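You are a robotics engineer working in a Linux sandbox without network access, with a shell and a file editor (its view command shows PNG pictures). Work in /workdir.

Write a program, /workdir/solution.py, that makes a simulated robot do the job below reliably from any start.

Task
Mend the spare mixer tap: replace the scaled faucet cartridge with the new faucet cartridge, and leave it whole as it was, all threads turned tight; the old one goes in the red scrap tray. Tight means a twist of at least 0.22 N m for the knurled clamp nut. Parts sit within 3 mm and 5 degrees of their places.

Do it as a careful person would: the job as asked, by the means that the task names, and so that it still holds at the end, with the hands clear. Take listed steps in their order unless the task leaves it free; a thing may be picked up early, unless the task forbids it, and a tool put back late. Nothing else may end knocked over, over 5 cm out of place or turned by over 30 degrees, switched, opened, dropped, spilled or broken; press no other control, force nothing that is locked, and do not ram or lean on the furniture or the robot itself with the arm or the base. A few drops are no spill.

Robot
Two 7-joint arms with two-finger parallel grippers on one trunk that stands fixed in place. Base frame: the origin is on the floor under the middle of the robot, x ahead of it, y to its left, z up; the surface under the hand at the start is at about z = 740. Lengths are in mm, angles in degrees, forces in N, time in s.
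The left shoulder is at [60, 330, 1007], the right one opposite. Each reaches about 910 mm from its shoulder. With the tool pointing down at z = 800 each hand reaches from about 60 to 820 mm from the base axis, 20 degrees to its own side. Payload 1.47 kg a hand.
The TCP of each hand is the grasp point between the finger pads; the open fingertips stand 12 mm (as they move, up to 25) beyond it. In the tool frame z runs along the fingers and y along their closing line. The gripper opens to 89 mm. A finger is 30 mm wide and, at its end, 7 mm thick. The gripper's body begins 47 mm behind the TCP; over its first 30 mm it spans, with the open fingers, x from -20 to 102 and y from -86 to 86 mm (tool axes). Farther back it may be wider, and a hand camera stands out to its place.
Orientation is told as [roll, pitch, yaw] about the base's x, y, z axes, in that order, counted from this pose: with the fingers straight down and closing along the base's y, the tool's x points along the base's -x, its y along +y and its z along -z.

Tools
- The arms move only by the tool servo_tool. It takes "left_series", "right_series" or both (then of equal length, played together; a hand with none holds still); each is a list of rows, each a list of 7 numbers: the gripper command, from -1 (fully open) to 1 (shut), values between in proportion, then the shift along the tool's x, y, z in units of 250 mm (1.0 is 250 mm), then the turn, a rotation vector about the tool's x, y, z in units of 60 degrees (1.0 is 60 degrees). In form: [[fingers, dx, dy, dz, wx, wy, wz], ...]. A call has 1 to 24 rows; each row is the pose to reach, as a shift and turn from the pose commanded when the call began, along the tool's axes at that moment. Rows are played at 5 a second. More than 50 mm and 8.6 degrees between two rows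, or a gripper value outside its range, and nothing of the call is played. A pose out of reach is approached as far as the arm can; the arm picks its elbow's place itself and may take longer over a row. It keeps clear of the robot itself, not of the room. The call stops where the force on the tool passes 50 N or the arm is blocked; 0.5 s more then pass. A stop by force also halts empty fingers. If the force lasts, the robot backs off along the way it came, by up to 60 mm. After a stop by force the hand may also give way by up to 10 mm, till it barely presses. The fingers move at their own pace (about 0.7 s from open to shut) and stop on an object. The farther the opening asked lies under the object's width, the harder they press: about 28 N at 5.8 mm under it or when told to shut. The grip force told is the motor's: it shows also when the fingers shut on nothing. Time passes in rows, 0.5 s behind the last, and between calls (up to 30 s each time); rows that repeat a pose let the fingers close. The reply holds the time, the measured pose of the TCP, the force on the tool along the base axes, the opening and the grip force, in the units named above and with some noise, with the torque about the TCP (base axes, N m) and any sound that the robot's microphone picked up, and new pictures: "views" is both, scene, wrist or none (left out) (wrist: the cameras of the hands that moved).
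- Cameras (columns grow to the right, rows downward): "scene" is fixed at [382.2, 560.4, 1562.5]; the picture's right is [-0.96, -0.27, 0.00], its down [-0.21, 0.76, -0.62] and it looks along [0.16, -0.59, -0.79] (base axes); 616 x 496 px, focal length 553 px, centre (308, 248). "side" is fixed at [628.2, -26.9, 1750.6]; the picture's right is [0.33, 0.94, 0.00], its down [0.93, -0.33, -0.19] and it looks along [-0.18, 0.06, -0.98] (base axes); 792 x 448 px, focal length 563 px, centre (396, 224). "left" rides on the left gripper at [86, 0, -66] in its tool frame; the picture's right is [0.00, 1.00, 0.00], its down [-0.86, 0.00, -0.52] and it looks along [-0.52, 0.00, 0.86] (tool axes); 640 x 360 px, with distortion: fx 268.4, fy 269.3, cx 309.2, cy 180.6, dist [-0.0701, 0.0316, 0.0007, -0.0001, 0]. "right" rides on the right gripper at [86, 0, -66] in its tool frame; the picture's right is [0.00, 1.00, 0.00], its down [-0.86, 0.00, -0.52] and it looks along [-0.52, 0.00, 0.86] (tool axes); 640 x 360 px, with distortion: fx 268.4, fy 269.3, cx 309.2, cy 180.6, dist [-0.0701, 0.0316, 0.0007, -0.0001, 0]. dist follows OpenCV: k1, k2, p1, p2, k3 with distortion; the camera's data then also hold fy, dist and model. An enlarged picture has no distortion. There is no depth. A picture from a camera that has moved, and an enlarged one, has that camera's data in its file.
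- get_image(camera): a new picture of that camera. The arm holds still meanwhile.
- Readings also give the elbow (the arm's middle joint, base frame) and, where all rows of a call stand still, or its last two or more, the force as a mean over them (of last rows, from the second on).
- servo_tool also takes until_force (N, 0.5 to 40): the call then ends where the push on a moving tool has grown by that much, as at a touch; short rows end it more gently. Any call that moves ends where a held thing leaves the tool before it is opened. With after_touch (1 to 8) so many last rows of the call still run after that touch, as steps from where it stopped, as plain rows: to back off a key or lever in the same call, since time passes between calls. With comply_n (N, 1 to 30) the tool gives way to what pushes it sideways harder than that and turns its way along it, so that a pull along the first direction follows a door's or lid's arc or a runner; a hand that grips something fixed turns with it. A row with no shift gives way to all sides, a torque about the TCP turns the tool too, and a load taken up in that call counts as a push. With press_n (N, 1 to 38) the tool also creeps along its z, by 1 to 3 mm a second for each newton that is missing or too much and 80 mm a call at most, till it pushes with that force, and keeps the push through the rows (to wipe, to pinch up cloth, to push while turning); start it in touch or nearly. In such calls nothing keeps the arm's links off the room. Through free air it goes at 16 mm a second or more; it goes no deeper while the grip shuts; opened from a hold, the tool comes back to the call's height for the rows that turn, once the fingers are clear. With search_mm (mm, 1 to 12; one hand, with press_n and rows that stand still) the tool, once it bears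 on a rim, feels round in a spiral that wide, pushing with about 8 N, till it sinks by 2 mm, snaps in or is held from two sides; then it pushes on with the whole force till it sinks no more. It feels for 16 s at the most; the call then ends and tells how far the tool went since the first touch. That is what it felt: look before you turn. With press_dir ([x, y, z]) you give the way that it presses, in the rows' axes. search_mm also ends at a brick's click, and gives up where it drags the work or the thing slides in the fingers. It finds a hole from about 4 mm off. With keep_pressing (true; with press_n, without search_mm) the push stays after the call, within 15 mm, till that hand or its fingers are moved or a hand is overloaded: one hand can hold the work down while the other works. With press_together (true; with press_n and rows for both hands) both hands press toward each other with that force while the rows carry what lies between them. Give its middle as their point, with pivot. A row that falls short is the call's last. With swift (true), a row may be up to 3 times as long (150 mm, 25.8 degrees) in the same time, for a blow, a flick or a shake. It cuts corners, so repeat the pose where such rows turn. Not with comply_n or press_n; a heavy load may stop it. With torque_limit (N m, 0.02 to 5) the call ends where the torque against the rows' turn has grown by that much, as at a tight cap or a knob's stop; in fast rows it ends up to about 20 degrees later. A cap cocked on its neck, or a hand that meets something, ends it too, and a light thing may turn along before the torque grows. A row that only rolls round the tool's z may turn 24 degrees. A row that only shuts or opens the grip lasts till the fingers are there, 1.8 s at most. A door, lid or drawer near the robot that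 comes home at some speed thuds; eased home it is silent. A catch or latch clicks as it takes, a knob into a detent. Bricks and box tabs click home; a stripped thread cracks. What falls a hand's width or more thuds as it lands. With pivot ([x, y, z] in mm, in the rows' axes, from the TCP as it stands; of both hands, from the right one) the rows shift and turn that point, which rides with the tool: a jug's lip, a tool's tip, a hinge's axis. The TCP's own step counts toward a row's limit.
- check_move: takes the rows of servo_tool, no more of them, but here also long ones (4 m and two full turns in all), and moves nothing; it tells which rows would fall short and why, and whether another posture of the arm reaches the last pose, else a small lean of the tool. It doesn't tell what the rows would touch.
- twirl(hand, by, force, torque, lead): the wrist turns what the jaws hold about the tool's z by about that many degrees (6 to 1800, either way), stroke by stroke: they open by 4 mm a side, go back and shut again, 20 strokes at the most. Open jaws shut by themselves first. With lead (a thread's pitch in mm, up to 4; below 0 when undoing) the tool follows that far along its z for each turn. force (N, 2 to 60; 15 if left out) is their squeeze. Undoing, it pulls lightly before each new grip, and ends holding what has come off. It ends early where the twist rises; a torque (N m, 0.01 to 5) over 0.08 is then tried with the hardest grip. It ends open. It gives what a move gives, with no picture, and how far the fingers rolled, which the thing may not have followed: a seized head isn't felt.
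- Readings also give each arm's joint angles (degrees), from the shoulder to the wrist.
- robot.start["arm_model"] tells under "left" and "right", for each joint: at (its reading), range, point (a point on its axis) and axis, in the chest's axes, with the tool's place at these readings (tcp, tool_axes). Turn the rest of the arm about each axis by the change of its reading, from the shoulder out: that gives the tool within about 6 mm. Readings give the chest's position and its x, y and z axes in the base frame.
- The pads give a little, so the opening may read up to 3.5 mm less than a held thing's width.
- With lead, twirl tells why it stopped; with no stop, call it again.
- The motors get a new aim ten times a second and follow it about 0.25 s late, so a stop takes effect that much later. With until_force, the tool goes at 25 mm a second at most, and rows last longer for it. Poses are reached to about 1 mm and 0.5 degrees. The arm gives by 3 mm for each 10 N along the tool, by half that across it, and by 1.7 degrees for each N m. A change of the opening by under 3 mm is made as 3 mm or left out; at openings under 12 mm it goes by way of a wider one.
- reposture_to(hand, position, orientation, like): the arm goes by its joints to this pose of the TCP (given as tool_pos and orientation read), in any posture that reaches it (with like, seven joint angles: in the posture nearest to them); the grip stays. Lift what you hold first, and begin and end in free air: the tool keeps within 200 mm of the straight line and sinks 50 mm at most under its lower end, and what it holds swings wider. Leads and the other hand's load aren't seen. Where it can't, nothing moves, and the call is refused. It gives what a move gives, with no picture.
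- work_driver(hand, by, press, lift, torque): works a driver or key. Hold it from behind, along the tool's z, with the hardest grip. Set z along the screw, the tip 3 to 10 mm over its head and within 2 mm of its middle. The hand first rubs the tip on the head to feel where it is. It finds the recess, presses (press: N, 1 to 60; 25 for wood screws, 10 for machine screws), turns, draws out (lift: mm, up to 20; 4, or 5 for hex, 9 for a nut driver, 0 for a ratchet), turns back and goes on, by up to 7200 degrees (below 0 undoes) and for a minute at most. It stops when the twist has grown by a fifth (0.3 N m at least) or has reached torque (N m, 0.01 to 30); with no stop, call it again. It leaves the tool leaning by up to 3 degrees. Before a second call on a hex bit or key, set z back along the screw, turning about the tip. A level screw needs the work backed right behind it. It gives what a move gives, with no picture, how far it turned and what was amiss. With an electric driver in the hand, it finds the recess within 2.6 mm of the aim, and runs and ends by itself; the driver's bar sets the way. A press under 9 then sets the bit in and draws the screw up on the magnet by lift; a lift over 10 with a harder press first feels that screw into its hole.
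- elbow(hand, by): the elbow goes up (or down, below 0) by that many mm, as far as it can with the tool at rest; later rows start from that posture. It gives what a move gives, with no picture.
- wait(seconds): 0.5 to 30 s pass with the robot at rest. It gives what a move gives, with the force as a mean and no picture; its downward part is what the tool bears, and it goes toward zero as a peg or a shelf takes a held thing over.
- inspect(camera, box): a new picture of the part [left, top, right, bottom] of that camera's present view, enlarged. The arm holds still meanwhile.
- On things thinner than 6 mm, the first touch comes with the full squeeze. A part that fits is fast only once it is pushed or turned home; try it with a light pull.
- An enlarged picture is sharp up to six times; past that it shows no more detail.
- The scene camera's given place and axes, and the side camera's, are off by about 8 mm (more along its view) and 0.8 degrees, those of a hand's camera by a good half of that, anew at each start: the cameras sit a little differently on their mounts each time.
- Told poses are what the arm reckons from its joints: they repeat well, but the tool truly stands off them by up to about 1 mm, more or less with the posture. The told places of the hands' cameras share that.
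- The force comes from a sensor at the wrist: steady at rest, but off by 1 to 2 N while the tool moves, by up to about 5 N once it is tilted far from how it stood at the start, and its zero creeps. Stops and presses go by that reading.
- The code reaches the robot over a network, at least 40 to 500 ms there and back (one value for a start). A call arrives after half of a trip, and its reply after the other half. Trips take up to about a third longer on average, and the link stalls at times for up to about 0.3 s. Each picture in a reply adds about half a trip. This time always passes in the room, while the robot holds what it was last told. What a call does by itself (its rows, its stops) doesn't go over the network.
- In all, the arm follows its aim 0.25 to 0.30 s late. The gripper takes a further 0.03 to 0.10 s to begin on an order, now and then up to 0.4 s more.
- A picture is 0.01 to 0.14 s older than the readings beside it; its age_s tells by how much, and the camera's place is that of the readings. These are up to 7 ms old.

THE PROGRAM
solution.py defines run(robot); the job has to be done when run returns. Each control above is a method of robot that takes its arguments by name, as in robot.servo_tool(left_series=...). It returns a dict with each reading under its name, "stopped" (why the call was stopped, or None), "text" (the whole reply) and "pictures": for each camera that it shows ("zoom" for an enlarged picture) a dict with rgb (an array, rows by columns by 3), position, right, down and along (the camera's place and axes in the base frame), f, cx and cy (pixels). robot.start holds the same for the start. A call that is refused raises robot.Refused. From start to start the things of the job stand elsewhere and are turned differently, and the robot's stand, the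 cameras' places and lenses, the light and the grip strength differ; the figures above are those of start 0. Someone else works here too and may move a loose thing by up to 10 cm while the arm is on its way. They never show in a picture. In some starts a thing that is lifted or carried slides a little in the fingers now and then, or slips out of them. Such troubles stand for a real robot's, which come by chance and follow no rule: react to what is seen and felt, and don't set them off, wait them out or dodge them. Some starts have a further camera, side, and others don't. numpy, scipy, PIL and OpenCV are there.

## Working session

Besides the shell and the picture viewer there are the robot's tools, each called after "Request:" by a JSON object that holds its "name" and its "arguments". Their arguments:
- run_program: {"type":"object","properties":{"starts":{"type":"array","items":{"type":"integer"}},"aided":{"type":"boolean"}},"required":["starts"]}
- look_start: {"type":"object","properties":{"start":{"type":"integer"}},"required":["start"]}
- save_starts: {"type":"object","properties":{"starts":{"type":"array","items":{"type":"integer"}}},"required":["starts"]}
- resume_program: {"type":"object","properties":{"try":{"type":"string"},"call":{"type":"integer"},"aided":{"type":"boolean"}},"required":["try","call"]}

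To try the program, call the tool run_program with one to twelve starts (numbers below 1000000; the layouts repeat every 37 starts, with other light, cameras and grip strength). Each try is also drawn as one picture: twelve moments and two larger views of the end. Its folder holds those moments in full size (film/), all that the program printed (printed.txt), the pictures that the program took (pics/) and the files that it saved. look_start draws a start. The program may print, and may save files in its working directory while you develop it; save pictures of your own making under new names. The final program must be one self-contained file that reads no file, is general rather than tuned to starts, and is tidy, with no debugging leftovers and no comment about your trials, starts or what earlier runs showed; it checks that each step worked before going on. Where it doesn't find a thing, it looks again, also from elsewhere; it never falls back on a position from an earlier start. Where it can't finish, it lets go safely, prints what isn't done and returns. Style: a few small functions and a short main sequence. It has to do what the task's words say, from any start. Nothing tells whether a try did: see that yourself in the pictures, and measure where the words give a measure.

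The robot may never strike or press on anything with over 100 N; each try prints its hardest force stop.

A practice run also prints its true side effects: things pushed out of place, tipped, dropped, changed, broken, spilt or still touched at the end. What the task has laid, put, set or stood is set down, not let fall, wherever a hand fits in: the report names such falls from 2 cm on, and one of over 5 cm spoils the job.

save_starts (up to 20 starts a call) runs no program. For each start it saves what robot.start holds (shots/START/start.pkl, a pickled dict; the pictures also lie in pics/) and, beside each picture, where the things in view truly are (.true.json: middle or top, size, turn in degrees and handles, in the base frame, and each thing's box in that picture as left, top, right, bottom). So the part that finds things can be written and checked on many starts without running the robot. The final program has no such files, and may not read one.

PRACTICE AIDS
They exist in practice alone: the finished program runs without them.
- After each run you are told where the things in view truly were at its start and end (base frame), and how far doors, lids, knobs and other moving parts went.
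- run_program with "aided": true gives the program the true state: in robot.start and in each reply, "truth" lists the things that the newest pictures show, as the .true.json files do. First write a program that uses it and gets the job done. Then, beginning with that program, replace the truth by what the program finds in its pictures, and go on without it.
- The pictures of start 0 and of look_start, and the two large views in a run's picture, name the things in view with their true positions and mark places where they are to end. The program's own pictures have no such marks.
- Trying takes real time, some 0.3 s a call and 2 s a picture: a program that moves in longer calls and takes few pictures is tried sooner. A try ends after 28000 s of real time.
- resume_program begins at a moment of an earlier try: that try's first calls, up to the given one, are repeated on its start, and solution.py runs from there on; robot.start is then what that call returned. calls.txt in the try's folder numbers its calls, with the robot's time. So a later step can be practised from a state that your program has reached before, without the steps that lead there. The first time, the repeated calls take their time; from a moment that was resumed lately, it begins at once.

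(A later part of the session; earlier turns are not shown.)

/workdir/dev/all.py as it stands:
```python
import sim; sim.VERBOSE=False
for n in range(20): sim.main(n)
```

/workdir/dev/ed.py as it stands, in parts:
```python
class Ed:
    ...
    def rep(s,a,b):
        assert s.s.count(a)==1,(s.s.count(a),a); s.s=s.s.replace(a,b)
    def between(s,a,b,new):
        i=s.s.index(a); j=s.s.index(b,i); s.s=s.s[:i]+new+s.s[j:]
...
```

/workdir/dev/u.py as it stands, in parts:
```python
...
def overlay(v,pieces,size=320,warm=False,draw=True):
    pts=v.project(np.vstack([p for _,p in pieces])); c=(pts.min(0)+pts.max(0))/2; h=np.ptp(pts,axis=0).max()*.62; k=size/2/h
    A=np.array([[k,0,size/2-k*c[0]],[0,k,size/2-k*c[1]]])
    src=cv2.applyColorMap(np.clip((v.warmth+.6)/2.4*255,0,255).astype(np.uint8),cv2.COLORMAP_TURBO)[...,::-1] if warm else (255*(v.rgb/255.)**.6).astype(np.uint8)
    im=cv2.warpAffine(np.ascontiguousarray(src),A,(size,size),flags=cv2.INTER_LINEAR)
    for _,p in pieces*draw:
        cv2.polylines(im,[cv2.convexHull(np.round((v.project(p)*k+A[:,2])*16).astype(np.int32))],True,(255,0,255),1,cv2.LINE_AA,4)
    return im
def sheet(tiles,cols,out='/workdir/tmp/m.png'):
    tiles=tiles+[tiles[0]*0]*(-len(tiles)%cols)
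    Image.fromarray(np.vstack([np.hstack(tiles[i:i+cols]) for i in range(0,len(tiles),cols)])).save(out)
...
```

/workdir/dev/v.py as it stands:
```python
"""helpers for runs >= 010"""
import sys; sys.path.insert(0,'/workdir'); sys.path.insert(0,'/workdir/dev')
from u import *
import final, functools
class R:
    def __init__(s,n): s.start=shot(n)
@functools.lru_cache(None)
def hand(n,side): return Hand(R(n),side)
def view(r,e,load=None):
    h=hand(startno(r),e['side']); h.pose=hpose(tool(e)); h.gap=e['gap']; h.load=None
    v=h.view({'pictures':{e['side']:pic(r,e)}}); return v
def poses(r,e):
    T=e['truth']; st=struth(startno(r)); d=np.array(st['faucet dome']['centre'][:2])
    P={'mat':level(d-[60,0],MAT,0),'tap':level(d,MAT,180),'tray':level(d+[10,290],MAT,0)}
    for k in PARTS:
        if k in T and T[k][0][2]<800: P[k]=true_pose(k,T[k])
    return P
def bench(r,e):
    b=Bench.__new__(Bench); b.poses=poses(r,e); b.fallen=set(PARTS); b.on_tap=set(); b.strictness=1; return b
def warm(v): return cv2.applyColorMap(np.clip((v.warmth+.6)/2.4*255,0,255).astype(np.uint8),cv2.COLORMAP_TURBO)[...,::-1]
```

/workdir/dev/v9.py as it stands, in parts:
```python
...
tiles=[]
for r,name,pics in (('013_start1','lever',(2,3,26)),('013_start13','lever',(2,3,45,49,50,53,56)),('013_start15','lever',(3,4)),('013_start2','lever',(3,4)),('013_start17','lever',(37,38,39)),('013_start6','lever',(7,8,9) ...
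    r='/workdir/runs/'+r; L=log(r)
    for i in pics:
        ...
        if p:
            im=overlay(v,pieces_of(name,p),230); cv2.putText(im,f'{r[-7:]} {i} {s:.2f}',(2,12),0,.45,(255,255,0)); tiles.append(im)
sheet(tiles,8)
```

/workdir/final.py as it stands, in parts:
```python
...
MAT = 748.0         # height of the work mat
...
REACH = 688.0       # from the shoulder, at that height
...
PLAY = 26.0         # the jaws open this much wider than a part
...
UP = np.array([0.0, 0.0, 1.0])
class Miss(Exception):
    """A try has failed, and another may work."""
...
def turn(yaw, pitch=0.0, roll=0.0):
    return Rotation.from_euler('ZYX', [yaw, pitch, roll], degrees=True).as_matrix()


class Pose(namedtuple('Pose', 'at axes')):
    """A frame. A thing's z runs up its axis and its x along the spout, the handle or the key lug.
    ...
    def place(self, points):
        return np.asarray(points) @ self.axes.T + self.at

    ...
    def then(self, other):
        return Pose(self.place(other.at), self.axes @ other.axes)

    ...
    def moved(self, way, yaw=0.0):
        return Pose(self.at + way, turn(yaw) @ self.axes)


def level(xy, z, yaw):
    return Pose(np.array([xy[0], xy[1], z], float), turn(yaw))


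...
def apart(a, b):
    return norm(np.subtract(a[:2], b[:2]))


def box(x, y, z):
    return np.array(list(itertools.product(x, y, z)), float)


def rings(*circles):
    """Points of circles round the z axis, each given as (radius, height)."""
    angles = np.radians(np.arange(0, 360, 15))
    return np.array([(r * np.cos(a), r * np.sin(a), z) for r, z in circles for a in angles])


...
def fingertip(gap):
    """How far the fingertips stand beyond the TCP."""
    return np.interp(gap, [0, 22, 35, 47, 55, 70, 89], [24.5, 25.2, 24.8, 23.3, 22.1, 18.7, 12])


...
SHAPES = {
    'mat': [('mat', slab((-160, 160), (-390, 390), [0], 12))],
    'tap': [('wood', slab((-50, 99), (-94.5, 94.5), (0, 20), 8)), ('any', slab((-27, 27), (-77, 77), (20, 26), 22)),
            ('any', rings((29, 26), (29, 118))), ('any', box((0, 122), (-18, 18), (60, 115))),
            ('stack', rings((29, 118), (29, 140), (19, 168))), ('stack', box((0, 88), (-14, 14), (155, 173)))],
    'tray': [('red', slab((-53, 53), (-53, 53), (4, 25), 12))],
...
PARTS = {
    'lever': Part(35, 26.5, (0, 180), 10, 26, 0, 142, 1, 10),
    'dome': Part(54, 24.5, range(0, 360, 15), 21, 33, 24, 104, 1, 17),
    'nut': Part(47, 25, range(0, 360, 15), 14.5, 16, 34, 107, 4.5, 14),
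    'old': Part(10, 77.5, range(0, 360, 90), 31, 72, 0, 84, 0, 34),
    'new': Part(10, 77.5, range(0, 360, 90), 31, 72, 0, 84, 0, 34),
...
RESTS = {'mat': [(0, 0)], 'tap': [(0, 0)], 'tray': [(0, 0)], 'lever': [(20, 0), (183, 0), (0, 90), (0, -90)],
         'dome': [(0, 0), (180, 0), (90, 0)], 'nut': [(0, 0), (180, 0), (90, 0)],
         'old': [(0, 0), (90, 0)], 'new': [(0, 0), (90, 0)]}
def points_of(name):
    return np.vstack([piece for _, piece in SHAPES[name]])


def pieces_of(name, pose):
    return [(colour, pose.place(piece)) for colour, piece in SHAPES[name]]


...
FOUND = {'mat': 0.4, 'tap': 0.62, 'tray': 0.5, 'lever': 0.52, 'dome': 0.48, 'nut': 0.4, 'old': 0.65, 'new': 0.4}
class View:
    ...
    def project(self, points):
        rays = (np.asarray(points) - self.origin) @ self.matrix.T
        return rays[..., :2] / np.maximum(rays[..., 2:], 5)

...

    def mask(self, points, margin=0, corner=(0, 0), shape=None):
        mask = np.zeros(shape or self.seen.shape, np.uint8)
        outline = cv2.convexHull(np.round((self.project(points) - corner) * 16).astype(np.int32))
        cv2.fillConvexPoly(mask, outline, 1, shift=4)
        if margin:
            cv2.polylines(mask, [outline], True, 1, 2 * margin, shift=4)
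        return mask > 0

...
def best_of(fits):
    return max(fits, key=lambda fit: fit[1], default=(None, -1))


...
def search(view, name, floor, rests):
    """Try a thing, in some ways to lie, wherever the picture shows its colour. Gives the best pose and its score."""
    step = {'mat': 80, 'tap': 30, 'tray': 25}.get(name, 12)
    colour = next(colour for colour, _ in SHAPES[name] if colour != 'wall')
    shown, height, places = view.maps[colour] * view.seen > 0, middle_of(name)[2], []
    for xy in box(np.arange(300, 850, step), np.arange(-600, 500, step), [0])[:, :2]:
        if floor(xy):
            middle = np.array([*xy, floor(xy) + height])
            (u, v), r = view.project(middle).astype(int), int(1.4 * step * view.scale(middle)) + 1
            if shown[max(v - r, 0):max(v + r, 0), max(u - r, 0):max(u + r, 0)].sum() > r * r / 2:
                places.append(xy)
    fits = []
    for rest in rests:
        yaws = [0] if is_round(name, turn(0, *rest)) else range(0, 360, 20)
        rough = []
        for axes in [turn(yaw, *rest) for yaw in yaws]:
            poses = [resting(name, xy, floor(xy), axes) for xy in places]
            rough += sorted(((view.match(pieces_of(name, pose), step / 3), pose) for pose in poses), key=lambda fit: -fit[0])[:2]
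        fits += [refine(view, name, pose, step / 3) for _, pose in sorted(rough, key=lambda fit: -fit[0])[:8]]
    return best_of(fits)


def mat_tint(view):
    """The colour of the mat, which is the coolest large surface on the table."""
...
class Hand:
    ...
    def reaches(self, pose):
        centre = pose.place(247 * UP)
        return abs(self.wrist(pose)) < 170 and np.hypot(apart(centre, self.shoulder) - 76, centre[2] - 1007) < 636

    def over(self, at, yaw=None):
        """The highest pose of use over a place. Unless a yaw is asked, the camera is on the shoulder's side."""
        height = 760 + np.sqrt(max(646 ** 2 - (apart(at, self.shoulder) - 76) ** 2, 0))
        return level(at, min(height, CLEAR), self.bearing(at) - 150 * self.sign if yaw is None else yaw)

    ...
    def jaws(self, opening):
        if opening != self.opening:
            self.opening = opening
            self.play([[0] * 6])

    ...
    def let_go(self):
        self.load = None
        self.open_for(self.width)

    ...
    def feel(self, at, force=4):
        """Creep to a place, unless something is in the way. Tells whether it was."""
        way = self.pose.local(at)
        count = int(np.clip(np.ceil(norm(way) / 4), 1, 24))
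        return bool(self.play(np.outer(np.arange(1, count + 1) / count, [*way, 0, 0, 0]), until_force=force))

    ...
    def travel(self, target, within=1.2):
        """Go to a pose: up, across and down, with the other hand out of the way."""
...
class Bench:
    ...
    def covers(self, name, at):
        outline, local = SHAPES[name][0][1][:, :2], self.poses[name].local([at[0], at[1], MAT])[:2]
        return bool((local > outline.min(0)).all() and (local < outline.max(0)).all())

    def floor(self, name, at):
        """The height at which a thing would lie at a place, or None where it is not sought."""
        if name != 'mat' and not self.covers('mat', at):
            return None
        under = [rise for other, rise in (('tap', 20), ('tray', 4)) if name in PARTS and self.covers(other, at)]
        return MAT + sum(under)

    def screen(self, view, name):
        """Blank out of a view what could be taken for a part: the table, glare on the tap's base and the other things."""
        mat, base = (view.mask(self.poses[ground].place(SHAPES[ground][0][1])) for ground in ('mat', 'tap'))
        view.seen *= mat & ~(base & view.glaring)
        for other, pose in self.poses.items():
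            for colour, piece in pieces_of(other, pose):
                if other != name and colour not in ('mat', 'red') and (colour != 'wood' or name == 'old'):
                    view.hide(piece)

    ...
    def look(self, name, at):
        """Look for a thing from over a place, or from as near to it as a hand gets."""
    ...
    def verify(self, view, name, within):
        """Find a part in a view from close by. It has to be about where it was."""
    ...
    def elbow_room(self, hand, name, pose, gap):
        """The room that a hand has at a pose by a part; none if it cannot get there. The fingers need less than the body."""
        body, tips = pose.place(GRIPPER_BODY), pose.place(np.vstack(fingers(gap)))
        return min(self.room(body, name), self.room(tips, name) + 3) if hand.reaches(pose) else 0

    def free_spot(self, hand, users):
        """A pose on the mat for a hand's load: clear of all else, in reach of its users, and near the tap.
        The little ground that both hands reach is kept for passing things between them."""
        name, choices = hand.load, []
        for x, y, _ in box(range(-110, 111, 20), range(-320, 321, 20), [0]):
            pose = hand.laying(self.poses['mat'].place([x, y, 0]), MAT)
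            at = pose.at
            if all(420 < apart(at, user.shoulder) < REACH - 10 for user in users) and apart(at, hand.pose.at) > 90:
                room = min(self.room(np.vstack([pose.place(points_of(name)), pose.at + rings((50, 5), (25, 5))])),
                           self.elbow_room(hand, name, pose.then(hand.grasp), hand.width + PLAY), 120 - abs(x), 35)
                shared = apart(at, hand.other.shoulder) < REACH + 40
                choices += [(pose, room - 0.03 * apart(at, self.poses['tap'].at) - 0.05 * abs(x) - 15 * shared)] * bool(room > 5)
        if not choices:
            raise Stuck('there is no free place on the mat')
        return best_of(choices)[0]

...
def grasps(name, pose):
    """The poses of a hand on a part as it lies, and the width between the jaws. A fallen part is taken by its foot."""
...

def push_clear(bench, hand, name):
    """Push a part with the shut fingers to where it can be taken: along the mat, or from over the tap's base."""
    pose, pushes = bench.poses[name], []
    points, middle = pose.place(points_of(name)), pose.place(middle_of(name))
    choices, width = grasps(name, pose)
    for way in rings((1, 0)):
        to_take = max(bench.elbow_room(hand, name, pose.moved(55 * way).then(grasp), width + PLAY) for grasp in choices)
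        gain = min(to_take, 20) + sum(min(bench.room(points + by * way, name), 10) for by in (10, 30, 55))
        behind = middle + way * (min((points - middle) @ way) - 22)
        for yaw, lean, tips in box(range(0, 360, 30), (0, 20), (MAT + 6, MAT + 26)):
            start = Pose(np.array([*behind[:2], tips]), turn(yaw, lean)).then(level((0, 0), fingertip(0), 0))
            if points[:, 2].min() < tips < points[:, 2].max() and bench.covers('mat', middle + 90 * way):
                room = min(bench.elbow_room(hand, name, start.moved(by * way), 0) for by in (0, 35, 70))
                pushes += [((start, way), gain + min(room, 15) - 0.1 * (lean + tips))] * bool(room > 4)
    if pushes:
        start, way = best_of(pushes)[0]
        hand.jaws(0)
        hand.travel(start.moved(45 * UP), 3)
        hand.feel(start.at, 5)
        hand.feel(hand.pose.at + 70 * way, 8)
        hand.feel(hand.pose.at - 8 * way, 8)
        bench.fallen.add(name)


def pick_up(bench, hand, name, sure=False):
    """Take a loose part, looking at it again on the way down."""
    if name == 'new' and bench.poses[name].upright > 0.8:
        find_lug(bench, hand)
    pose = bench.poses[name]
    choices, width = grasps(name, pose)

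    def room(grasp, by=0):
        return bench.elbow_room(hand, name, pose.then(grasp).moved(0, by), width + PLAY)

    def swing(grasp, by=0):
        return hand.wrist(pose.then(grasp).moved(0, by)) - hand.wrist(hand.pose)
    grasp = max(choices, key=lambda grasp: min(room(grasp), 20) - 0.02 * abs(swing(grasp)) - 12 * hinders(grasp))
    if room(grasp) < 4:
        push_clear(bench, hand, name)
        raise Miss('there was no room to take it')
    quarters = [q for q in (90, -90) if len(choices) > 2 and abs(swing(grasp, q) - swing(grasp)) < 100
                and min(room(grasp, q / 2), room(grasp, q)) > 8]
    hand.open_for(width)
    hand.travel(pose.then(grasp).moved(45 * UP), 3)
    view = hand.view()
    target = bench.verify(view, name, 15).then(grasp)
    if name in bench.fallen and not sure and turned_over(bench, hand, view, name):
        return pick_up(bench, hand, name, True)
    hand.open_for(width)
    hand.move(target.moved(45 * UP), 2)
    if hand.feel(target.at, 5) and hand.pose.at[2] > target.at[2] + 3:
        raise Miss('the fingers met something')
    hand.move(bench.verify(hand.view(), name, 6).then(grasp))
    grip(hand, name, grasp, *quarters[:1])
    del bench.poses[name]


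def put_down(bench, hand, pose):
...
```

View /workdir/tmp/m.png

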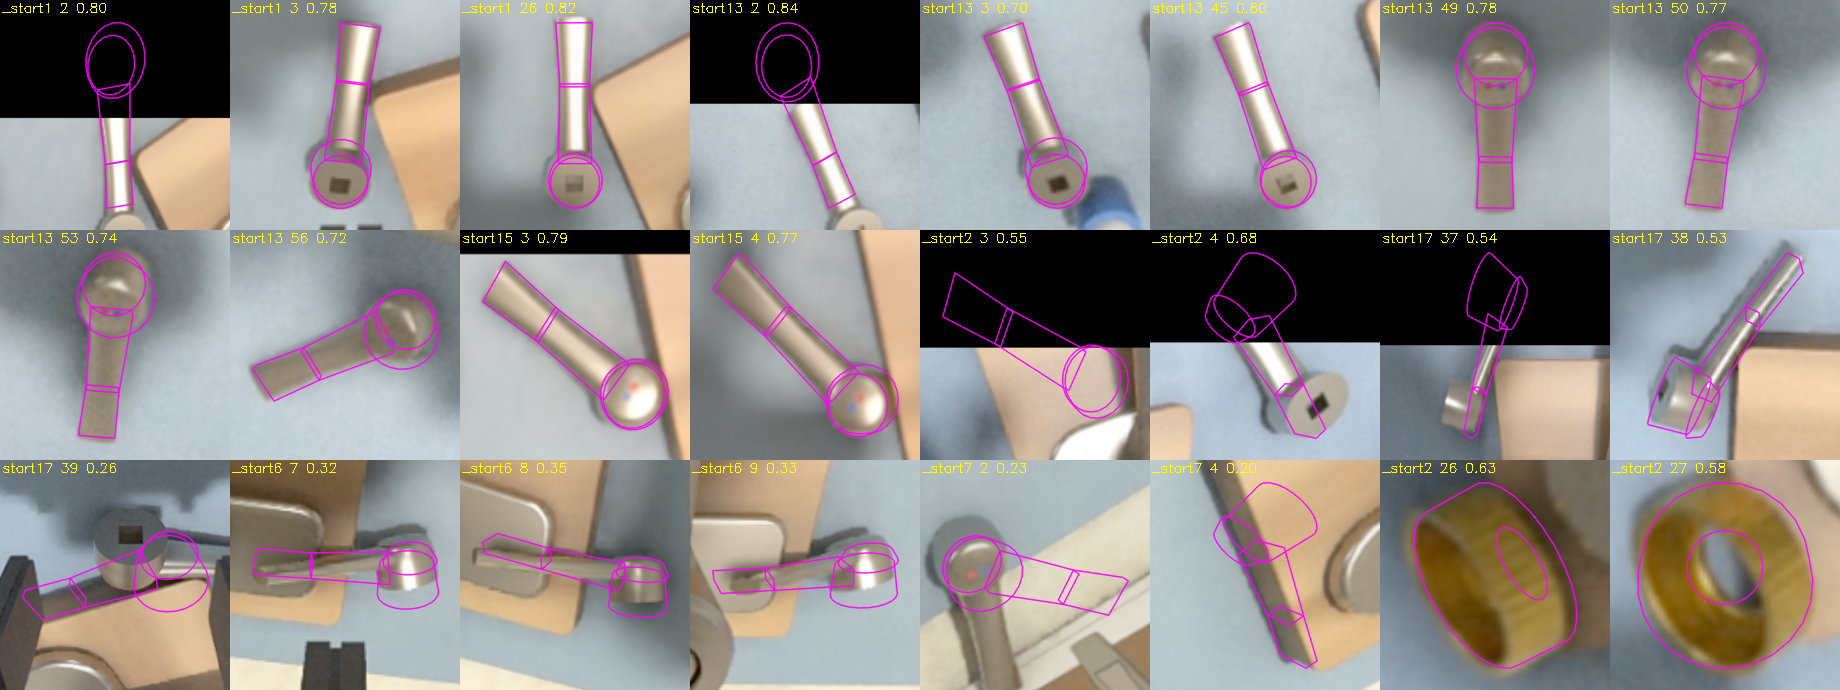

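```bash
cd /workdir && cp final.py dev/final_ctx7a.py && cat dev/ed.py && cat > tmp/e1.py <<'E'
import sys; sys.path.insert(0,'/workdir/dev')
from ed import Ed
with Ed() as e:
    e.rep("""            self.load = None
            raise Miss('the fingers are empty')""","""            self.let_go()
            raise Miss('the fingers are empty')""")
    e.rep("""        self.strictness = 1.0                               # lowered while a part has been sought in vain
""","""        self.needed, self.best = dict(FOUND), 0             # a search in vain lowers the score needed to the best it saw
        self.pushes = []                                    # from where the part that is wanted has been pushed
""")
    e.rep("""    def covers(self, name, at):
        outline, local = SHAPES[name][0][1][:, :2], self.poses[name].local([at[0], at[1], MAT])[:2]
        return bool((local > outline.min(0)).all() and (local < outline.max(0)).all())
""","""    def covers(self, name, at, margin=0):
        outline, local = SHAPES[name][0][1][:, :2], self.poses[name].local([at[0], at[1], MAT])[:2]
        return bool((local > outline.min(0) - margin).all() and (local < outline.max(0) + margin).all())
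""")
    e.rep("if name != 'mat' and not self.covers('mat', at):","if name != 'mat' and not self.covers('mat', at, 25):")
    e.between("""            pose, score = best_of([(pose, score)] + [search(""","""    def look(self, name, at):""",
"""            other, rival = best_of(search(view, name, lambda at: self.floor(name, at), rests) for view in views)
            if rival > score + 0.08 * (score > FOUND[name]):
                pose, score = other, rival
        self.best = max(self.best, score)
        if score < self.needed[name]:
            return False
        self.poses[name] = pose
        if score > FOUND[name]:
            self.needed[name] = FOUND[name]
        return True

""")
    e.between("""        for at in [last] + places:""","""    def verify(self""",
"""        self.best = 0
        for at in [last] + places:
            for _ in range(4):
                if not self.look(name, at):
                    break
                if apart(self.poses[name].at, at) < 30:
                    self.on_tap.discard(name)
                    return self.poses[name]
                at = self.poses[name].at
        if name in PARTS:
            self.poses.pop(name, None)
            self.on_tap |= self.fallen & {name}
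        self.needed[name] = np.clip(0.9 * self.best, FOUND[name] / 2, FOUND[name])
        raise Miss(f'cannot see the {name}')

""")
    e.rep("score < 0.25 * self.strictness","score < 0.25 * self.needed[name] / FOUND[name]")
E
python tmp/e1.py && git diff --stat 2>/dev/null; diff dev/final_ctx7a.py final.py | head -100
```

```text
class Ed:
    def __init__(s,f='/workdir/final.py'): s.f=f; s.s=open(f).read()
    def rep(s,a,b):
        assert s.s.count(a)==1,(s.s.count(a),a); s.s=s.s.replace(a,b)
    def between(s,a,b,new):
        i=s.s.index(a); j=s.s.index(b,i); s.s=s.s[:i]+new+s.s[j:]
    def __enter__(s): return s
    def __exit__(s,t,*a):
        if t is None: open(s.f,'w').write(s.s)
382c382
<             self.load = None
---
>             self.let_go()
506c506,507
<         self.strictness = 1.0                               # lowered while a part has been sought in vain
---
>         self.needed, self.best = dict(FOUND), 0             # a search in vain lowers the score needed to the best it saw
>         self.pushes = []                                    # from where the part that is wanted has been pushed
509c510
<     def covers(self, name, at):
---
>     def covers(self, name, at, margin=0):
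511c512
<         return bool((local > outline.min(0)).all() and (local < outline.max(0)).all())
---
>         return bool((local > outline.min(0) - margin).all() and (local < outline.max(0) + margin).all())
515c516
<         if name != 'mat' and not self.covers('mat', at):
---
>         if name != 'mat' and not self.covers('mat', at, 25):
537,538c538,542
<             pose, score = best_of([(pose, score)] + [search(view, name, lambda at: self.floor(name, at), rests) for view in views])
<         if score < FOUND[name] * self.strictness:
---
>             other, rival = best_of(search(view, name, lambda at: self.floor(name, at), rests) for view in views)
>             if rival > score + 0.08 * (score > FOUND[name]):
>                 pose, score = other, rival
>         self.best = max(self.best, score)
>         if score < self.needed[name]:
541c545,546
<         self.strictness = 1.0 if score > FOUND[name] else self.strictness
---
>         if score > FOUND[name]:
>             self.needed[name] = FOUND[name]
560a566
>         self.best = 0
562,564c568,574
<             if self.look(name, at) and (apart(self.poses[name].at, at) < 30 or self.look(name, self.poses[name].at)):
<                 self.on_tap.discard(name)
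<                 return self.poses[name]
---
>             for _ in range(4):
>                 if not self.look(name, at):
>                     break
>                 if apart(self.poses[name].at, at) < 30:
>                     self.on_tap.discard(name)
>                     return self.poses[name]
>                 at = self.poses[name].at
568c578
<             self.strictness = 0.75
---
>         self.needed[name] = np.clip(0.9 * self.best, FOUND[name] / 2, FOUND[name])
575c585
<         if score < 0.25 * self.strictness or apart(pose.at, self.poses[name].at) > within:
---
>         if score < 0.25 * self.needed[name] / FOUND[name] or apart(pose.at, self.poses[name].at) > within:
```

```bash
cd /workdir && cat > tmp/e2.py <<'E'
import sys; sys.path.insert(0,'/workdir/dev')
from ed import Ed
with Ed() as e:
    e.between("def push_clear(","def pick_up(",'''def pushes_along(bench, hand, name, way):
    """The poses from which the shut fingers can push a part one way, each with its merit. The lower, the surer."""
    pose = bench.poses[name]
    points, core = pose.place(points_of(name)), pose.place(SHAPES[name][0][1]).mean(0)
    in_lane = points[abs(np.cross(points - core, way)[:, 2]) < 25]
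    behind, bottom = core + way * (min((in_lane - core) @ way) - 22), points[:, 2].min()
    for yaw, lean, height in box(range(0, 360, 30), (0, 20), (6, 26, 32)):
        tips = np.array([*behind[:2], MAT + height + lean / 4])
        if bottom < tips[2] < points[:, 2].max() - 5:
            start = Pose(tips, turn(yaw, lean)).then(level((0, 0), fingertip(0), 0))
            room = min(bench.elbow_room(hand, name, start.moved(by * way), 0) for by in (0, 35, 70))
            tried = sum(norm(start.at - earlier) < 18 for earlier in bench.pushes)
            if room > 4:
                yield start, min(room, 15) - 0.1 * lean - 0.7 * (tips[2] - bottom) - 25 * tried


def push_clear(bench, hand, name):
    """Push a part toward open ground on the mat. Tells whether there was a way to do it."""
    pose, pushes = bench.poses[name], []
    choices, width = grasps(name, pose)
    for way in rings((1, 0)):
        end = pose.moved(55 * way)
        gain = min(20, max(bench.elbow_room(hand, name, end.then(grasp), width + PLAY) for grasp in choices))
        gain += sum(min(10, bench.room(pose.place(points_of(name)) + by * way, name)) for by in (10, 30, 55))
        gain += 0.1 * (apart(end.at, bench.poses['tap'].at) - abs(end.at[0] - bench.poses['mat'].at[0]))
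        if bench.covers('mat', end.at, -30):
            pushes += [((start, way), gain + merit) for start, merit in pushes_along(bench, hand, name, way)]
    if not pushes:
        return False
    start, way = best_of(pushes)[0]
    bench.pushes.append(start.at)
    bench.fallen.add(name)
    hand.jaws(0)
    hand.travel(start.moved(45 * UP), 3)
    hand.feel(start.at, 5)
    hand.feel(hand.pose.at + 70 * way, 8)
    hand.feel(hand.pose.at - 8 * way, 8)
    return True


''')
    e.rep('''    if room(grasp) < 4:
        push_clear(bench, hand, name)
        raise Miss('there was no room to take it')
''','''    may_lean = name in bench.fallen and bench.room(pose.place(points_of(name)), name) < 3 and len(bench.pushes) < 3
    if (room(grasp) < 4 or may_lean) and push_clear(bench, hand, name):
        raise Miss('it had to be pushed clear')
    if room(grasp) < 1:
        raise Miss('there is no room to take it')
''')
    e.rep('''    del bench.poses[name]
''','''    del bench.poses[name]
    bench.pushes = []
''')
    e.rep("""            if all(420 < apart(at, user.shoulder) < REACH - 10 for user in users) and apart(at, hand.pose.at) > 90:""",
"""            if all(user.can_take(name, pose) for user in users) and apart(at, hand.pose.at) > 90:""")
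    e.rep("- 0.05 * abs(x) - 15 * shared","- 0.15 * abs(x + 10) - 15 * shared")
    e.rep('''    def over(self, at, yaw=None):''','''    def can_take(self, name, pose):
        at_ease = 420 < apart(pose.at, self.shoulder) < REACH - 10
        return at_ease and any(self.reaches(pose.then(grasp)) for grasp in grasps(name, pose)[0])

    def over(self, at, yaw=None):''')
E
python tmp/e2.py && sed -i 's/b.strictness=1;/b.needed=dict(FOUND); b.best=0; b.pushes=[];/' dev/v.py && cd dev && cat mc.py && (time python all.py) 2>&1 | cut -c1-200
```

```text
from sim import *
import collections
rng=np.random.default_rng(int(sys.argv[1])); C=collections.Counter(); bad=[]
class Pushed(Exception): pass
for n in range(20):
    s=Sim(n); b=Bench(s); b.poses={k:s.P[k] for k in('mat','tap','tray','new')}
    w=min(b.hands,key=lambda h:max(apart(b.poses['tap'].at,h.shoulder),REACH-25)); spots={}
    for name in('lever','dome','nut'):
        w.load=name; w.width=PARTS[name].width; w.grasp=level((0,0),PARTS[name].grip,0); w.pose=w.over(b.poses['tap'].at); b.on_tap.discard(name)
        b.poses[name]=b.free_spot(w,[w]); w.load=None
    spots={k:b.poses[k] for k in('lever','dome','nut','new')}; spots['old']=b.poses['tray']; keep=dict(b.poses)
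    if len(sys.argv)>2: print(n,w.side,{k:(p.at-b.poses['tap'].at)[:2].round().tolist() for k,p in spots.items()}); continue
    for k in range(12):
        name=rng.choice(['lever','lever','lever','dome','dome','nut','old','new']); order=['lever','dome','nut','old','new']; i=order.index(name)
        b.poses={q:p for q,p in keep.items() if q!=name and (q not in order[:3] or order.index(q)<i)}; b.on_tap=set(order[i+1:4])
        while True:
            u=min(1,rng.uniform(0,1.4)); xy=(keep['tap'].at*(1-u)+spots[name].at*u)[:2]+rng.normal(0,35,2)
            f=b.floor(name,xy)
            if not f: continue
            rest=RESTS[name][rng.choice(len(RESTS[name]),p={4:[.4,.45,.08,.07],3:[.7,.22,.08],2:[.4,.6]}[len(RESTS[name])])]
            p=resting(name,xy,f,turn(rng.uniform(0,360),*rest))
            if b.room(p.place(points_of(name))+[0,0,.5],name)>0: break
        b.poses[name]=p; res='fail'; p0=p
        for tries in range(4):
            p=b.poses[name]; h=w if apart(p.at,w.shoulder)<=max(REACH+10,apart(p.at,w.other.shoulder)) else w.other
            G,wd=grasps(name,p)
            if max(b.elbow_room(h,name,p.then(g),wd+PLAY) for g in G)>=4: res=f'ok{tries}'; break
            calls=[]; h.jaws=lambda *a:0; h.travel=lambda t,*a:setattr(h,'pose',t); h.feel=lambda at,*a:(calls.append(at-h.pose.at),setattr(h,'pose',h.pose._replace(at=at)))
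            t=time.time(); push_clear(b,h,name); C['cpu']=max(C['cpu'],round(time.time()-t))
            if not calls: res=f'nopush{tries}'; break
            m=p.place(middle_of(name))+calls[1]*55/70; b.poses[name]=resting(name,m,b.floor(name,m) or MAT,p.axes)
        C[res]+=1
        if 'ok' not in res: print(n,name,res,(p0.place(middle_of(name))-keep['tap'].at).round(),round(p0.upright),round(p0.yaw),(p.place(middle_of(name))-keep['tap'].at).round())
print(C)
The tap is mended.
0 t 464 cpu 8 calls 222 pics 36 turned 1095 [('new', [0.0, -0.0, 0.0], -3), ('lever', [-0.7, 0.0, 0.0], 0)] old [1. 0. 4.]
The tap is mended.
1 t 419 cpu 8 calls 198 pics 30 turned 1095 [('new', [0.0, 0.0, 0.0], -1), ('lever', [-0.7, 0.0, 0.0], 0)] old [1. 0. 4.]
The tap is mended.
2 t 469 cpu 8 calls 221 pics 36 turned 1095 [('new', [0.0, -0.0, 0.0], 0), ('lever', [-0.1, -0.0, 0.0], 0)] old [1. 0. 4.]
The tap is mended.
3 t 465 cpu 8 calls 218 pics 34 turned 1095 [('new', [-0.0, -0.0, 0.0], 0), ('lever', [0.1, 0.0, 0.0], 0)] old [0. 0. 4.]
The tap is mended.
4 t 459 cpu 8 calls 216 pics 34 turned 1095 [('new', [0.0, 0.0, 0.0], 0), ('lever', [-0.0, -0.0, 0.0], 0)] old [-0. -0.  4.]
The tap is mended.
5 t 473 cpu 9 calls 224 pics 37 turned 1095 [('new', [-0.0, -0.0, 0.0], 0), ('lever', [-0.0, -0.0, 0.0], 0)] old [0. 0. 4.]
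The tap is mended.
6 t 462 cpu 9 calls 217 pics 36 turned 1095 [('new', [0.0, 0.0, 0.0], 1), ('lever', [-0.2, 0.0, 0.0], 0)] old [-0. -0.  4.]
The tap is mended.
7 t 459 cpu 9 calls 217 pics 35 turned 1095 [('new', [-0.0, -0.0, 0.0], 1), ('lever', [-0.2, -0.0, 0.0], 0)] old [1. 0. 4.]
The tap is mended.
8 t 447 cpu 8 calls 208 pics 35 turned 1095 [('new', [-0.0, -0.0, 0.0], 0), ('lever', [-0.2, -0.0, 0.0], 0)] old [0. 0. 4.]
The tap is mended.
9 t 462 cpu 9 calls 216 pics 34 turned 1095 [('new', [-0.0, -0.0, 0.0], -1), ('lever', [-0.1, -0.0, 0.0], 0)] old [0. 0. 4.]
The tap is mended.
10 t 424 cpu 8 calls 202 pics 33 turned 1095 [('new', [-0.0, -0.0, 0.0], -1), ('lever', [-0.2, 0.0, 0.0], 0)] old [0. 0. 4.]
The tap is mended.
11 t 465 cpu 9 calls 215 pics 34 turned 1095 [('new', [0.0, -0.0, 0.0], 2), ('lever', [-0.1, -0.0, 0.0], 0)] old [0. 0. 4.]
The tap is mended.
12 t 419 cpu 8 calls 196 pics 30 turned 1095 [('new', [0.8, -0.0, 0.0], -1), ('lever', [-0.7, -0.0, 0.0], 0)] old [1. 0. 4.]
The tap is mended.
13 t 465 cpu 8 calls 218 pics 36 turned 1095 [('new', [-0.0, -0.0, 0.0], 1), ('lever', [-0.1, -0.0, 0.0], 0)] old [1. 0. 4.]
The tap is mended.
14 t 454 cpu 8 calls 213 pics 34 turned 1095 [('new', [-0.0, 0.0, 0.0], -1), ('lever', [-0.2, -0.0, 0.0], 0)] old [0. 0. 4.]
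The tap is mended.
15 t 453 cpu 9 calls 215 pics 34 turned 1095 [('new', [0.0, -0.0, 0.0], 0), ('lever', [-0.8, -0.0, 0.0], 0)] old [0. 0. 4.]
The tap is mended.
16 t 458 cpu 9 calls 214 pics 34 turned 1095 [('new', [-0.0, 0.0, 0.0], 0), ('lever', [-0.2, -0.0, 0.0], 0)] old [1. 0. 4.]
The tap is mended.
17 t 456 cpu 8 calls 212 pics 34 turned 1095 [('new', [0.8, -0.0, 0.0], 0), ('lever', [-0.8, 0.0, 0.0], 0)] old [0. 0. 4.]
The tap is mended.
18 t 473 cpu 9 calls 221 pics 36 turned 1095 [('new', [0.7, -0.0, 0.0], 1), ('lever', [-0.7, 0.0, 0.0], 0)] old [ 0. -0.  4.]
The tap is mended.
19 t 477 cpu 9 calls 226 pics 40 turned 1095 [('new', [0.0, 0.0, 0.0], -2), ('lever', [-0.2, -0.0, 0.0], 0)] old [0. 0. 4.]

real	2m49.796s
user	2m50.513s
sys	0m1.411s
```

```bash
cd /workdir/dev && python - <<'E'
from ed import Ed
with Ed('/workdir/dev/mc.py') as e:
    e.rep("b.poses[name]=p; res='fail'; p0=p","b.poses[name]=p; res='fail'; p0=p; b.pushes=[]")
    e.rep("for tries in range(4):","for tries in range(6):")
    e.rep("""            if max(b.elbow_room(h,name,p.then(g),wd+PLAY) for g in G)>=4: res=f'ok{tries}'; break""","""            rm=max(b.elbow_room(h,name,p.then(g),wd+PLAY) for g in G); lean=b.room(p.place(points_of(name)),name)<3 and len(b.pushes)<3
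            if rm>=4 and not lean: res=f'ok{tries}'; break""")
    e.rep("if not calls: res=f'nopush{tries}'; break","if not calls: res=f'nopush{tries}' if rm<1 else 'ok-nopush'; break")
E
nproc; python mc.py 0 spots; (python mc.py 1 > ../tmp/mc1.txt & python mc.py 2 > ../tmp/mc2.txt; wait); cat ../tmp/mc1.txt ../tmp/mc2.txt
```

```text
2
0 right {'lever': [41.0, -339.0], 'dome': [-110.0, 180.0], 'nut': [10.0, -180.0], 'new': [-108.0, -216.0], 'old': [10.0, 290.0]}
1 right {'lever': [-47.0, -348.0], 'dome': [-70.0, -180.0], 'nut': [-110.0, 180.0], 'new': [18.0, -212.0], 'old': [10.0, 290.0]}
2 right {'lever': [-64.0, -345.0], 'dome': [-110.0, 180.0], 'nut': [10.0, -260.0], 'new': [-40.0, -170.0], 'old': [10.0, 290.0]}
3 right {'lever': [36.0, -345.0], 'dome': [-110.0, 180.0], 'nut': [10.0, -200.0], 'new': [-117.0, -222.0], 'old': [10.0, 290.0]}
4 right {'lever': [-81.0, -342.0], 'dome': [-110.0, 180.0], 'nut': [10.0, -240.0], 'new': [-82.0, -173.0], 'old': [10.0, 290.0]}
5 right {'lever': [-43.0, -324.0], 'dome': [-90.0, -180.0], 'nut': [-110.0, 180.0], 'new': [14.0, -203.0], 'old': [10.0, 290.0]}
6 left {'lever': [-75.0, 169.0], 'dome': [-130.0, 280.0], 'nut': [-130.0, -180.0], 'new': [56.0, -193.0], 'old': [10.0, 290.0]}
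7 right {'lever': [17.0, -344.0], 'dome': [-110.0, 180.0], 'nut': [10.0, -200.0], 'new': [-111.0, -209.0], 'old': [10.0, 290.0]}
8 right {'lever': [-79.0, -339.0], 'dome': [-110.0, 180.0], 'nut': [10.0, -240.0], 'new': [-88.0, -176.0], 'old': [10.0, 290.0]}
9 right {'lever': [-46.0, -347.0], 'dome': [-110.0, 180.0], 'nut': [-110.0, -200.0], 'new': [-27.0, -153.0], 'old': [10.0, 290.0]}
10 left {'lever': [-75.0, 169.0], 'dome': [-130.0, 280.0], 'nut': [10.0, 160.0], 'new': [-120.0, -176.0], 'old': [10.0, 290.0]}
11 right {'lever': [-128.0, -348.0], 'dome': [-110.0, 180.0], 'nut': [-10.0, -300.0], 'new': [-71.0, -209.0], 'old': [10.0, 290.0]}
12 right {'lever': [-42.0, -242.0], 'dome': [-110.0, 180.0], 'nut': [-90.0, -320.0], 'new': [47.0, -175.0], 'old': [10.0, 290.0]}
13 right {'lever': [-40.0, -281.0], 'dome': [-110.0, 180.0], 'nut': [-150.0, -320.0], 'new': [2.0, -151.0], 'old': [10.0, 290.0]}
14 right {'lever': [-39.0, -299.0], 'dome': [-130.0, -160.0], 'nut': [-110.0, 180.0], 'new': [-5.0, -153.0], 'old': [10.0, 290.0]}
15 right {'lever': [-16.0, -171.0], 'dome': [-110.0, 180.0], 'nut': [-10.0, -320.0], 'new': [-98.0, -257.0], 'old': [10.0, 290.0]}
16 right {'lever': [-43.0, -324.0], 'dome': [-70.0, -180.0], 'nut': [-110.0, 180.0], 'new': [32.0, -221.0], 'old': [10.0, 290.0]}
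17 right {'lever': [-35.0, -229.0], 'dome': [-110.0, -320.0], 'nut': [10.0, -320.0], 'new': [60.0, -150.0], 'old': [10.0, 290.0]}
18 right {'lever': [-40.0, -220.0], 'dome': [-70.0, -320.0], 'nut': [-110.0, 180.0], 'new': [70.0, -167.0], 'old': [10.0, 290.0]}
19 left {'lever': [-75.0, 169.0], 'dome': [-130.0, 280.0], 'nut': [10.0, 160.0], 'new': [-56.0, -206.0], 'old': [10.0, 290.0]}
Counter()
7 lever nopush0 [ 50. -97.  13.] -1 17 [ 50. -97.  13.]
9 lever nopush0 [  68. -159.   18.] 0 -124 [  68. -159.   18.]
9 lever nopush1 [ -57. -150.   13.] -1 66 [ -18. -111.   13.]
13 new nopush0 [76. -0. 18.] 0 -127 [76. -0. 18.]
17 new nopush0 [ 37. -55.  38.] 0 -167 [ 37. -55.  38.]
Counter({'ok0': 198, 'ok1': 23, 'cpu': 8, 'ok3': 7, 'ok2': 6, 'nopush0': 4, 'ok4': 1, 'nopush1': 1})
2 lever fail [ -42. -121.    9.] 1 4 [ -83. -146.    9.]
3 nut nopush0 [-52. -45.  28.] 1 67 [-52. -45.  28.]
Counter({'ok0': 197, 'ok1': 25, 'cpu': 6, 'ok2': 6, 'ok3': 6, 'ok-nopush': 2, 'fail': 1, 'nopush0': 1, 'ok5': 1, 'ok4': 1})
```

```bash
cd /workdir/dev && cat > v10.py <<'E'
from v import *
tiles=[]
for r,name,pics in (('013_start17','lever',(38,41)),('013_start6','lever',range(7,18)),('013_start7','lever',range(2,13))):
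    r='/workdir/runs/'+r; L=log(r)
    for i in pics:
        e=L[i]; b=bench(r,e); b.poses.pop(name,None); v=view(r,e); b.screen(v,name); t=time.time()
        p,s=search(v,name,lambda at:b.floor(name,at),RESTS[name])
        if p:
            im=overlay(v,pieces_of(name,p),200); cv2.putText(im,f'{r[-7:]} {i} {s:.2f}',(2,12),0,.45,(255,255,0)); tiles.append(im)
sheet(tiles,8)
E
python v10.py
```

```text
(no output)
```

View /workdir/tmp/m.png

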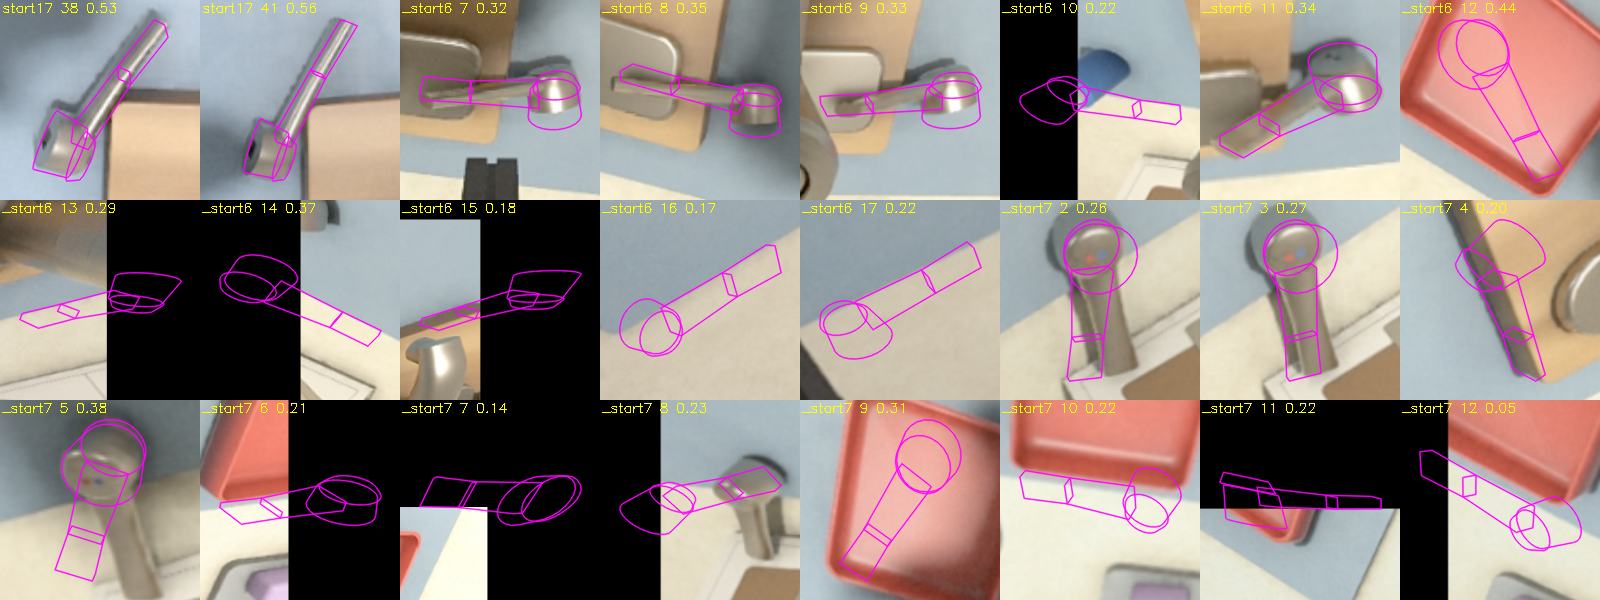

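```bash
cd /workdir && cat > tmp/e3.py <<'E'
import sys; sys.path.insert(0,'/workdir/dev')
from ed import Ed
with Ed() as e:
    e.rep("- 0.15 * abs(x + 10) - 15 * shared","- 0.07 * abs(x + 10) - 18 * shared")
    e.rep('''        """Blank out of a view what could be taken for a part: the table, glare on the tap's base and the other things."""
        mat, base = (view.mask(self.poses[ground].place(SHAPES[ground][0][1])) for ground in ('mat', 'tap'))
        view.seen *= mat & ~(base & view.glaring)
''','''        """Blank out of a view what could be taken for a part: the table, glare on the base and tray, and the other things."""
        mat, base, tray = (view.mask(self.poses[ground].place(SHAPES[ground][0][1])) for ground in ('mat', 'tap', 'tray'))
        view.seen *= mat & ~(base & view.glaring)
        for colour in ('metal', 'wall'):
            view.maps[colour][tray & (view.redness > 0.4)] = -(colour == 'metal')
''')
    e.rep('''    return best_of(fits)


def mat_tint''','''    return best_of((pose, score * view.share(pose.place(points_of(name))) ** (name in PARTS)) for pose, score in fits)


def mat_tint''')
    e.rep('''    def mask(self, points, margin=0''','''    def share(self, points):
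        """How many of some points lie within the picture, from 0 to 1."""
        pixels = self.project(points)
        return ((pixels > 0) & (pixels < self.seen.shape[::-1])).all(1).mean()

    def mask(self, points, margin=0''')
E
python tmp/e3.py && cd dev && python v10.py && python mc.py 0 spots
```

```text
0 right {'lever': [41.0, -339.0], 'dome': [30.0, -220.0], 'nut': [-110.0, 180.0], 'new': [-108.0, -216.0], 'old': [10.0, 290.0]}
1 right {'lever': [-47.0, -348.0], 'dome': [-70.0, -180.0], 'nut': [-110.0, 180.0], 'new': [18.0, -212.0], 'old': [10.0, 290.0]}
2 right {'lever': [-64.0, -345.0], 'dome': [30.0, -300.0], 'nut': [-130.0, -160.0], 'new': [-40.0, -170.0], 'old': [10.0, 290.0]}
3 right {'lever': [36.0, -345.0], 'dome': [-110.0, 180.0], 'nut': [10.0, -200.0], 'new': [-117.0, -222.0], 'old': [10.0, 290.0]}
4 right {'lever': [-81.0, -342.0], 'dome': [30.0, -260.0], 'nut': [-110.0, 180.0], 'new': [-82.0, -173.0], 'old': [10.0, 290.0]}
5 right {'lever': [-43.0, -324.0], 'dome': [-90.0, -180.0], 'nut': [-110.0, 180.0], 'new': [14.0, -203.0], 'old': [10.0, 290.0]}
6 left {'lever': [-115.0, 189.0], 'dome': [-130.0, 320.0], 'nut': [-30.0, 160.0], 'new': [56.0, -193.0], 'old': [10.0, 290.0]}
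7 right {'lever': [17.0, -344.0], 'dome': [30.0, -240.0], 'nut': [-130.0, -320.0], 'new': [-111.0, -209.0], 'old': [10.0, 290.0]}
8 right {'lever': [-99.0, -339.0], 'dome': [10.0, -300.0], 'nut': [30.0, -180.0], 'new': [-88.0, -176.0], 'old': [10.0, 290.0]}
9 right {'lever': [-46.0, -347.0], 'dome': [-110.0, -180.0], 'nut': [30.0, -240.0], 'new': [-27.0, -153.0], 'old': [10.0, 290.0]}
10 left {'lever': [-115.0, 189.0], 'dome': [-130.0, 320.0], 'nut': [-30.0, 160.0], 'new': [-120.0, -176.0], 'old': [10.0, 290.0]}
11 right {'lever': [-128.0, -348.0], 'dome': [30.0, -320.0], 'nut': [30.0, -200.0], 'new': [-71.0, -209.0], 'old': [10.0, 290.0]}
12 right {'lever': [-42.0, -242.0], 'dome': [10.0, -320.0], 'nut': [-110.0, 180.0], 'new': [47.0, -175.0], 'old': [10.0, 290.0]}
13 right {'lever': [-40.0, -281.0], 'dome': [-150.0, -320.0], 'nut': [-150.0, -160.0], 'new': [2.0, -151.0], 'old': [10.0, 290.0]}
14 right {'lever': [-39.0, -299.0], 'dome': [-150.0, -180.0], 'nut': [-110.0, 180.0], 'new': [-5.0, -153.0], 'old': [10.0, 290.0]}
15 right {'lever': [44.0, -172.0], 'dome': [30.0, -320.0], 'nut': [-110.0, 180.0], 'new': [-98.0, -257.0], 'old': [10.0, 290.0]}
16 right {'lever': [-78.0, -196.0], 'dome': [-70.0, -320.0], 'nut': [-110.0, 180.0], 'new': [32.0, -221.0], 'old': [10.0, 290.0]}
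17 right {'lever': [-35.0, -229.0], 'dome': [-110.0, -320.0], 'nut': [30.0, -320.0], 'new': [60.0, -150.0], 'old': [10.0, 290.0]}
18 right {'lever': [-40.0, -220.0], 'dome': [-110.0, -320.0], 'nut': [10.0, -320.0], 'new': [70.0, -167.0], 'old': [10.0, 290.0]}
19 left {'lever': [-115.0, 189.0], 'dome': [-130.0, 320.0], 'nut': [-30.0, 160.0], 'new': [-56.0, -206.0], 'old': [10.0, 290.0]}
Counter()
```

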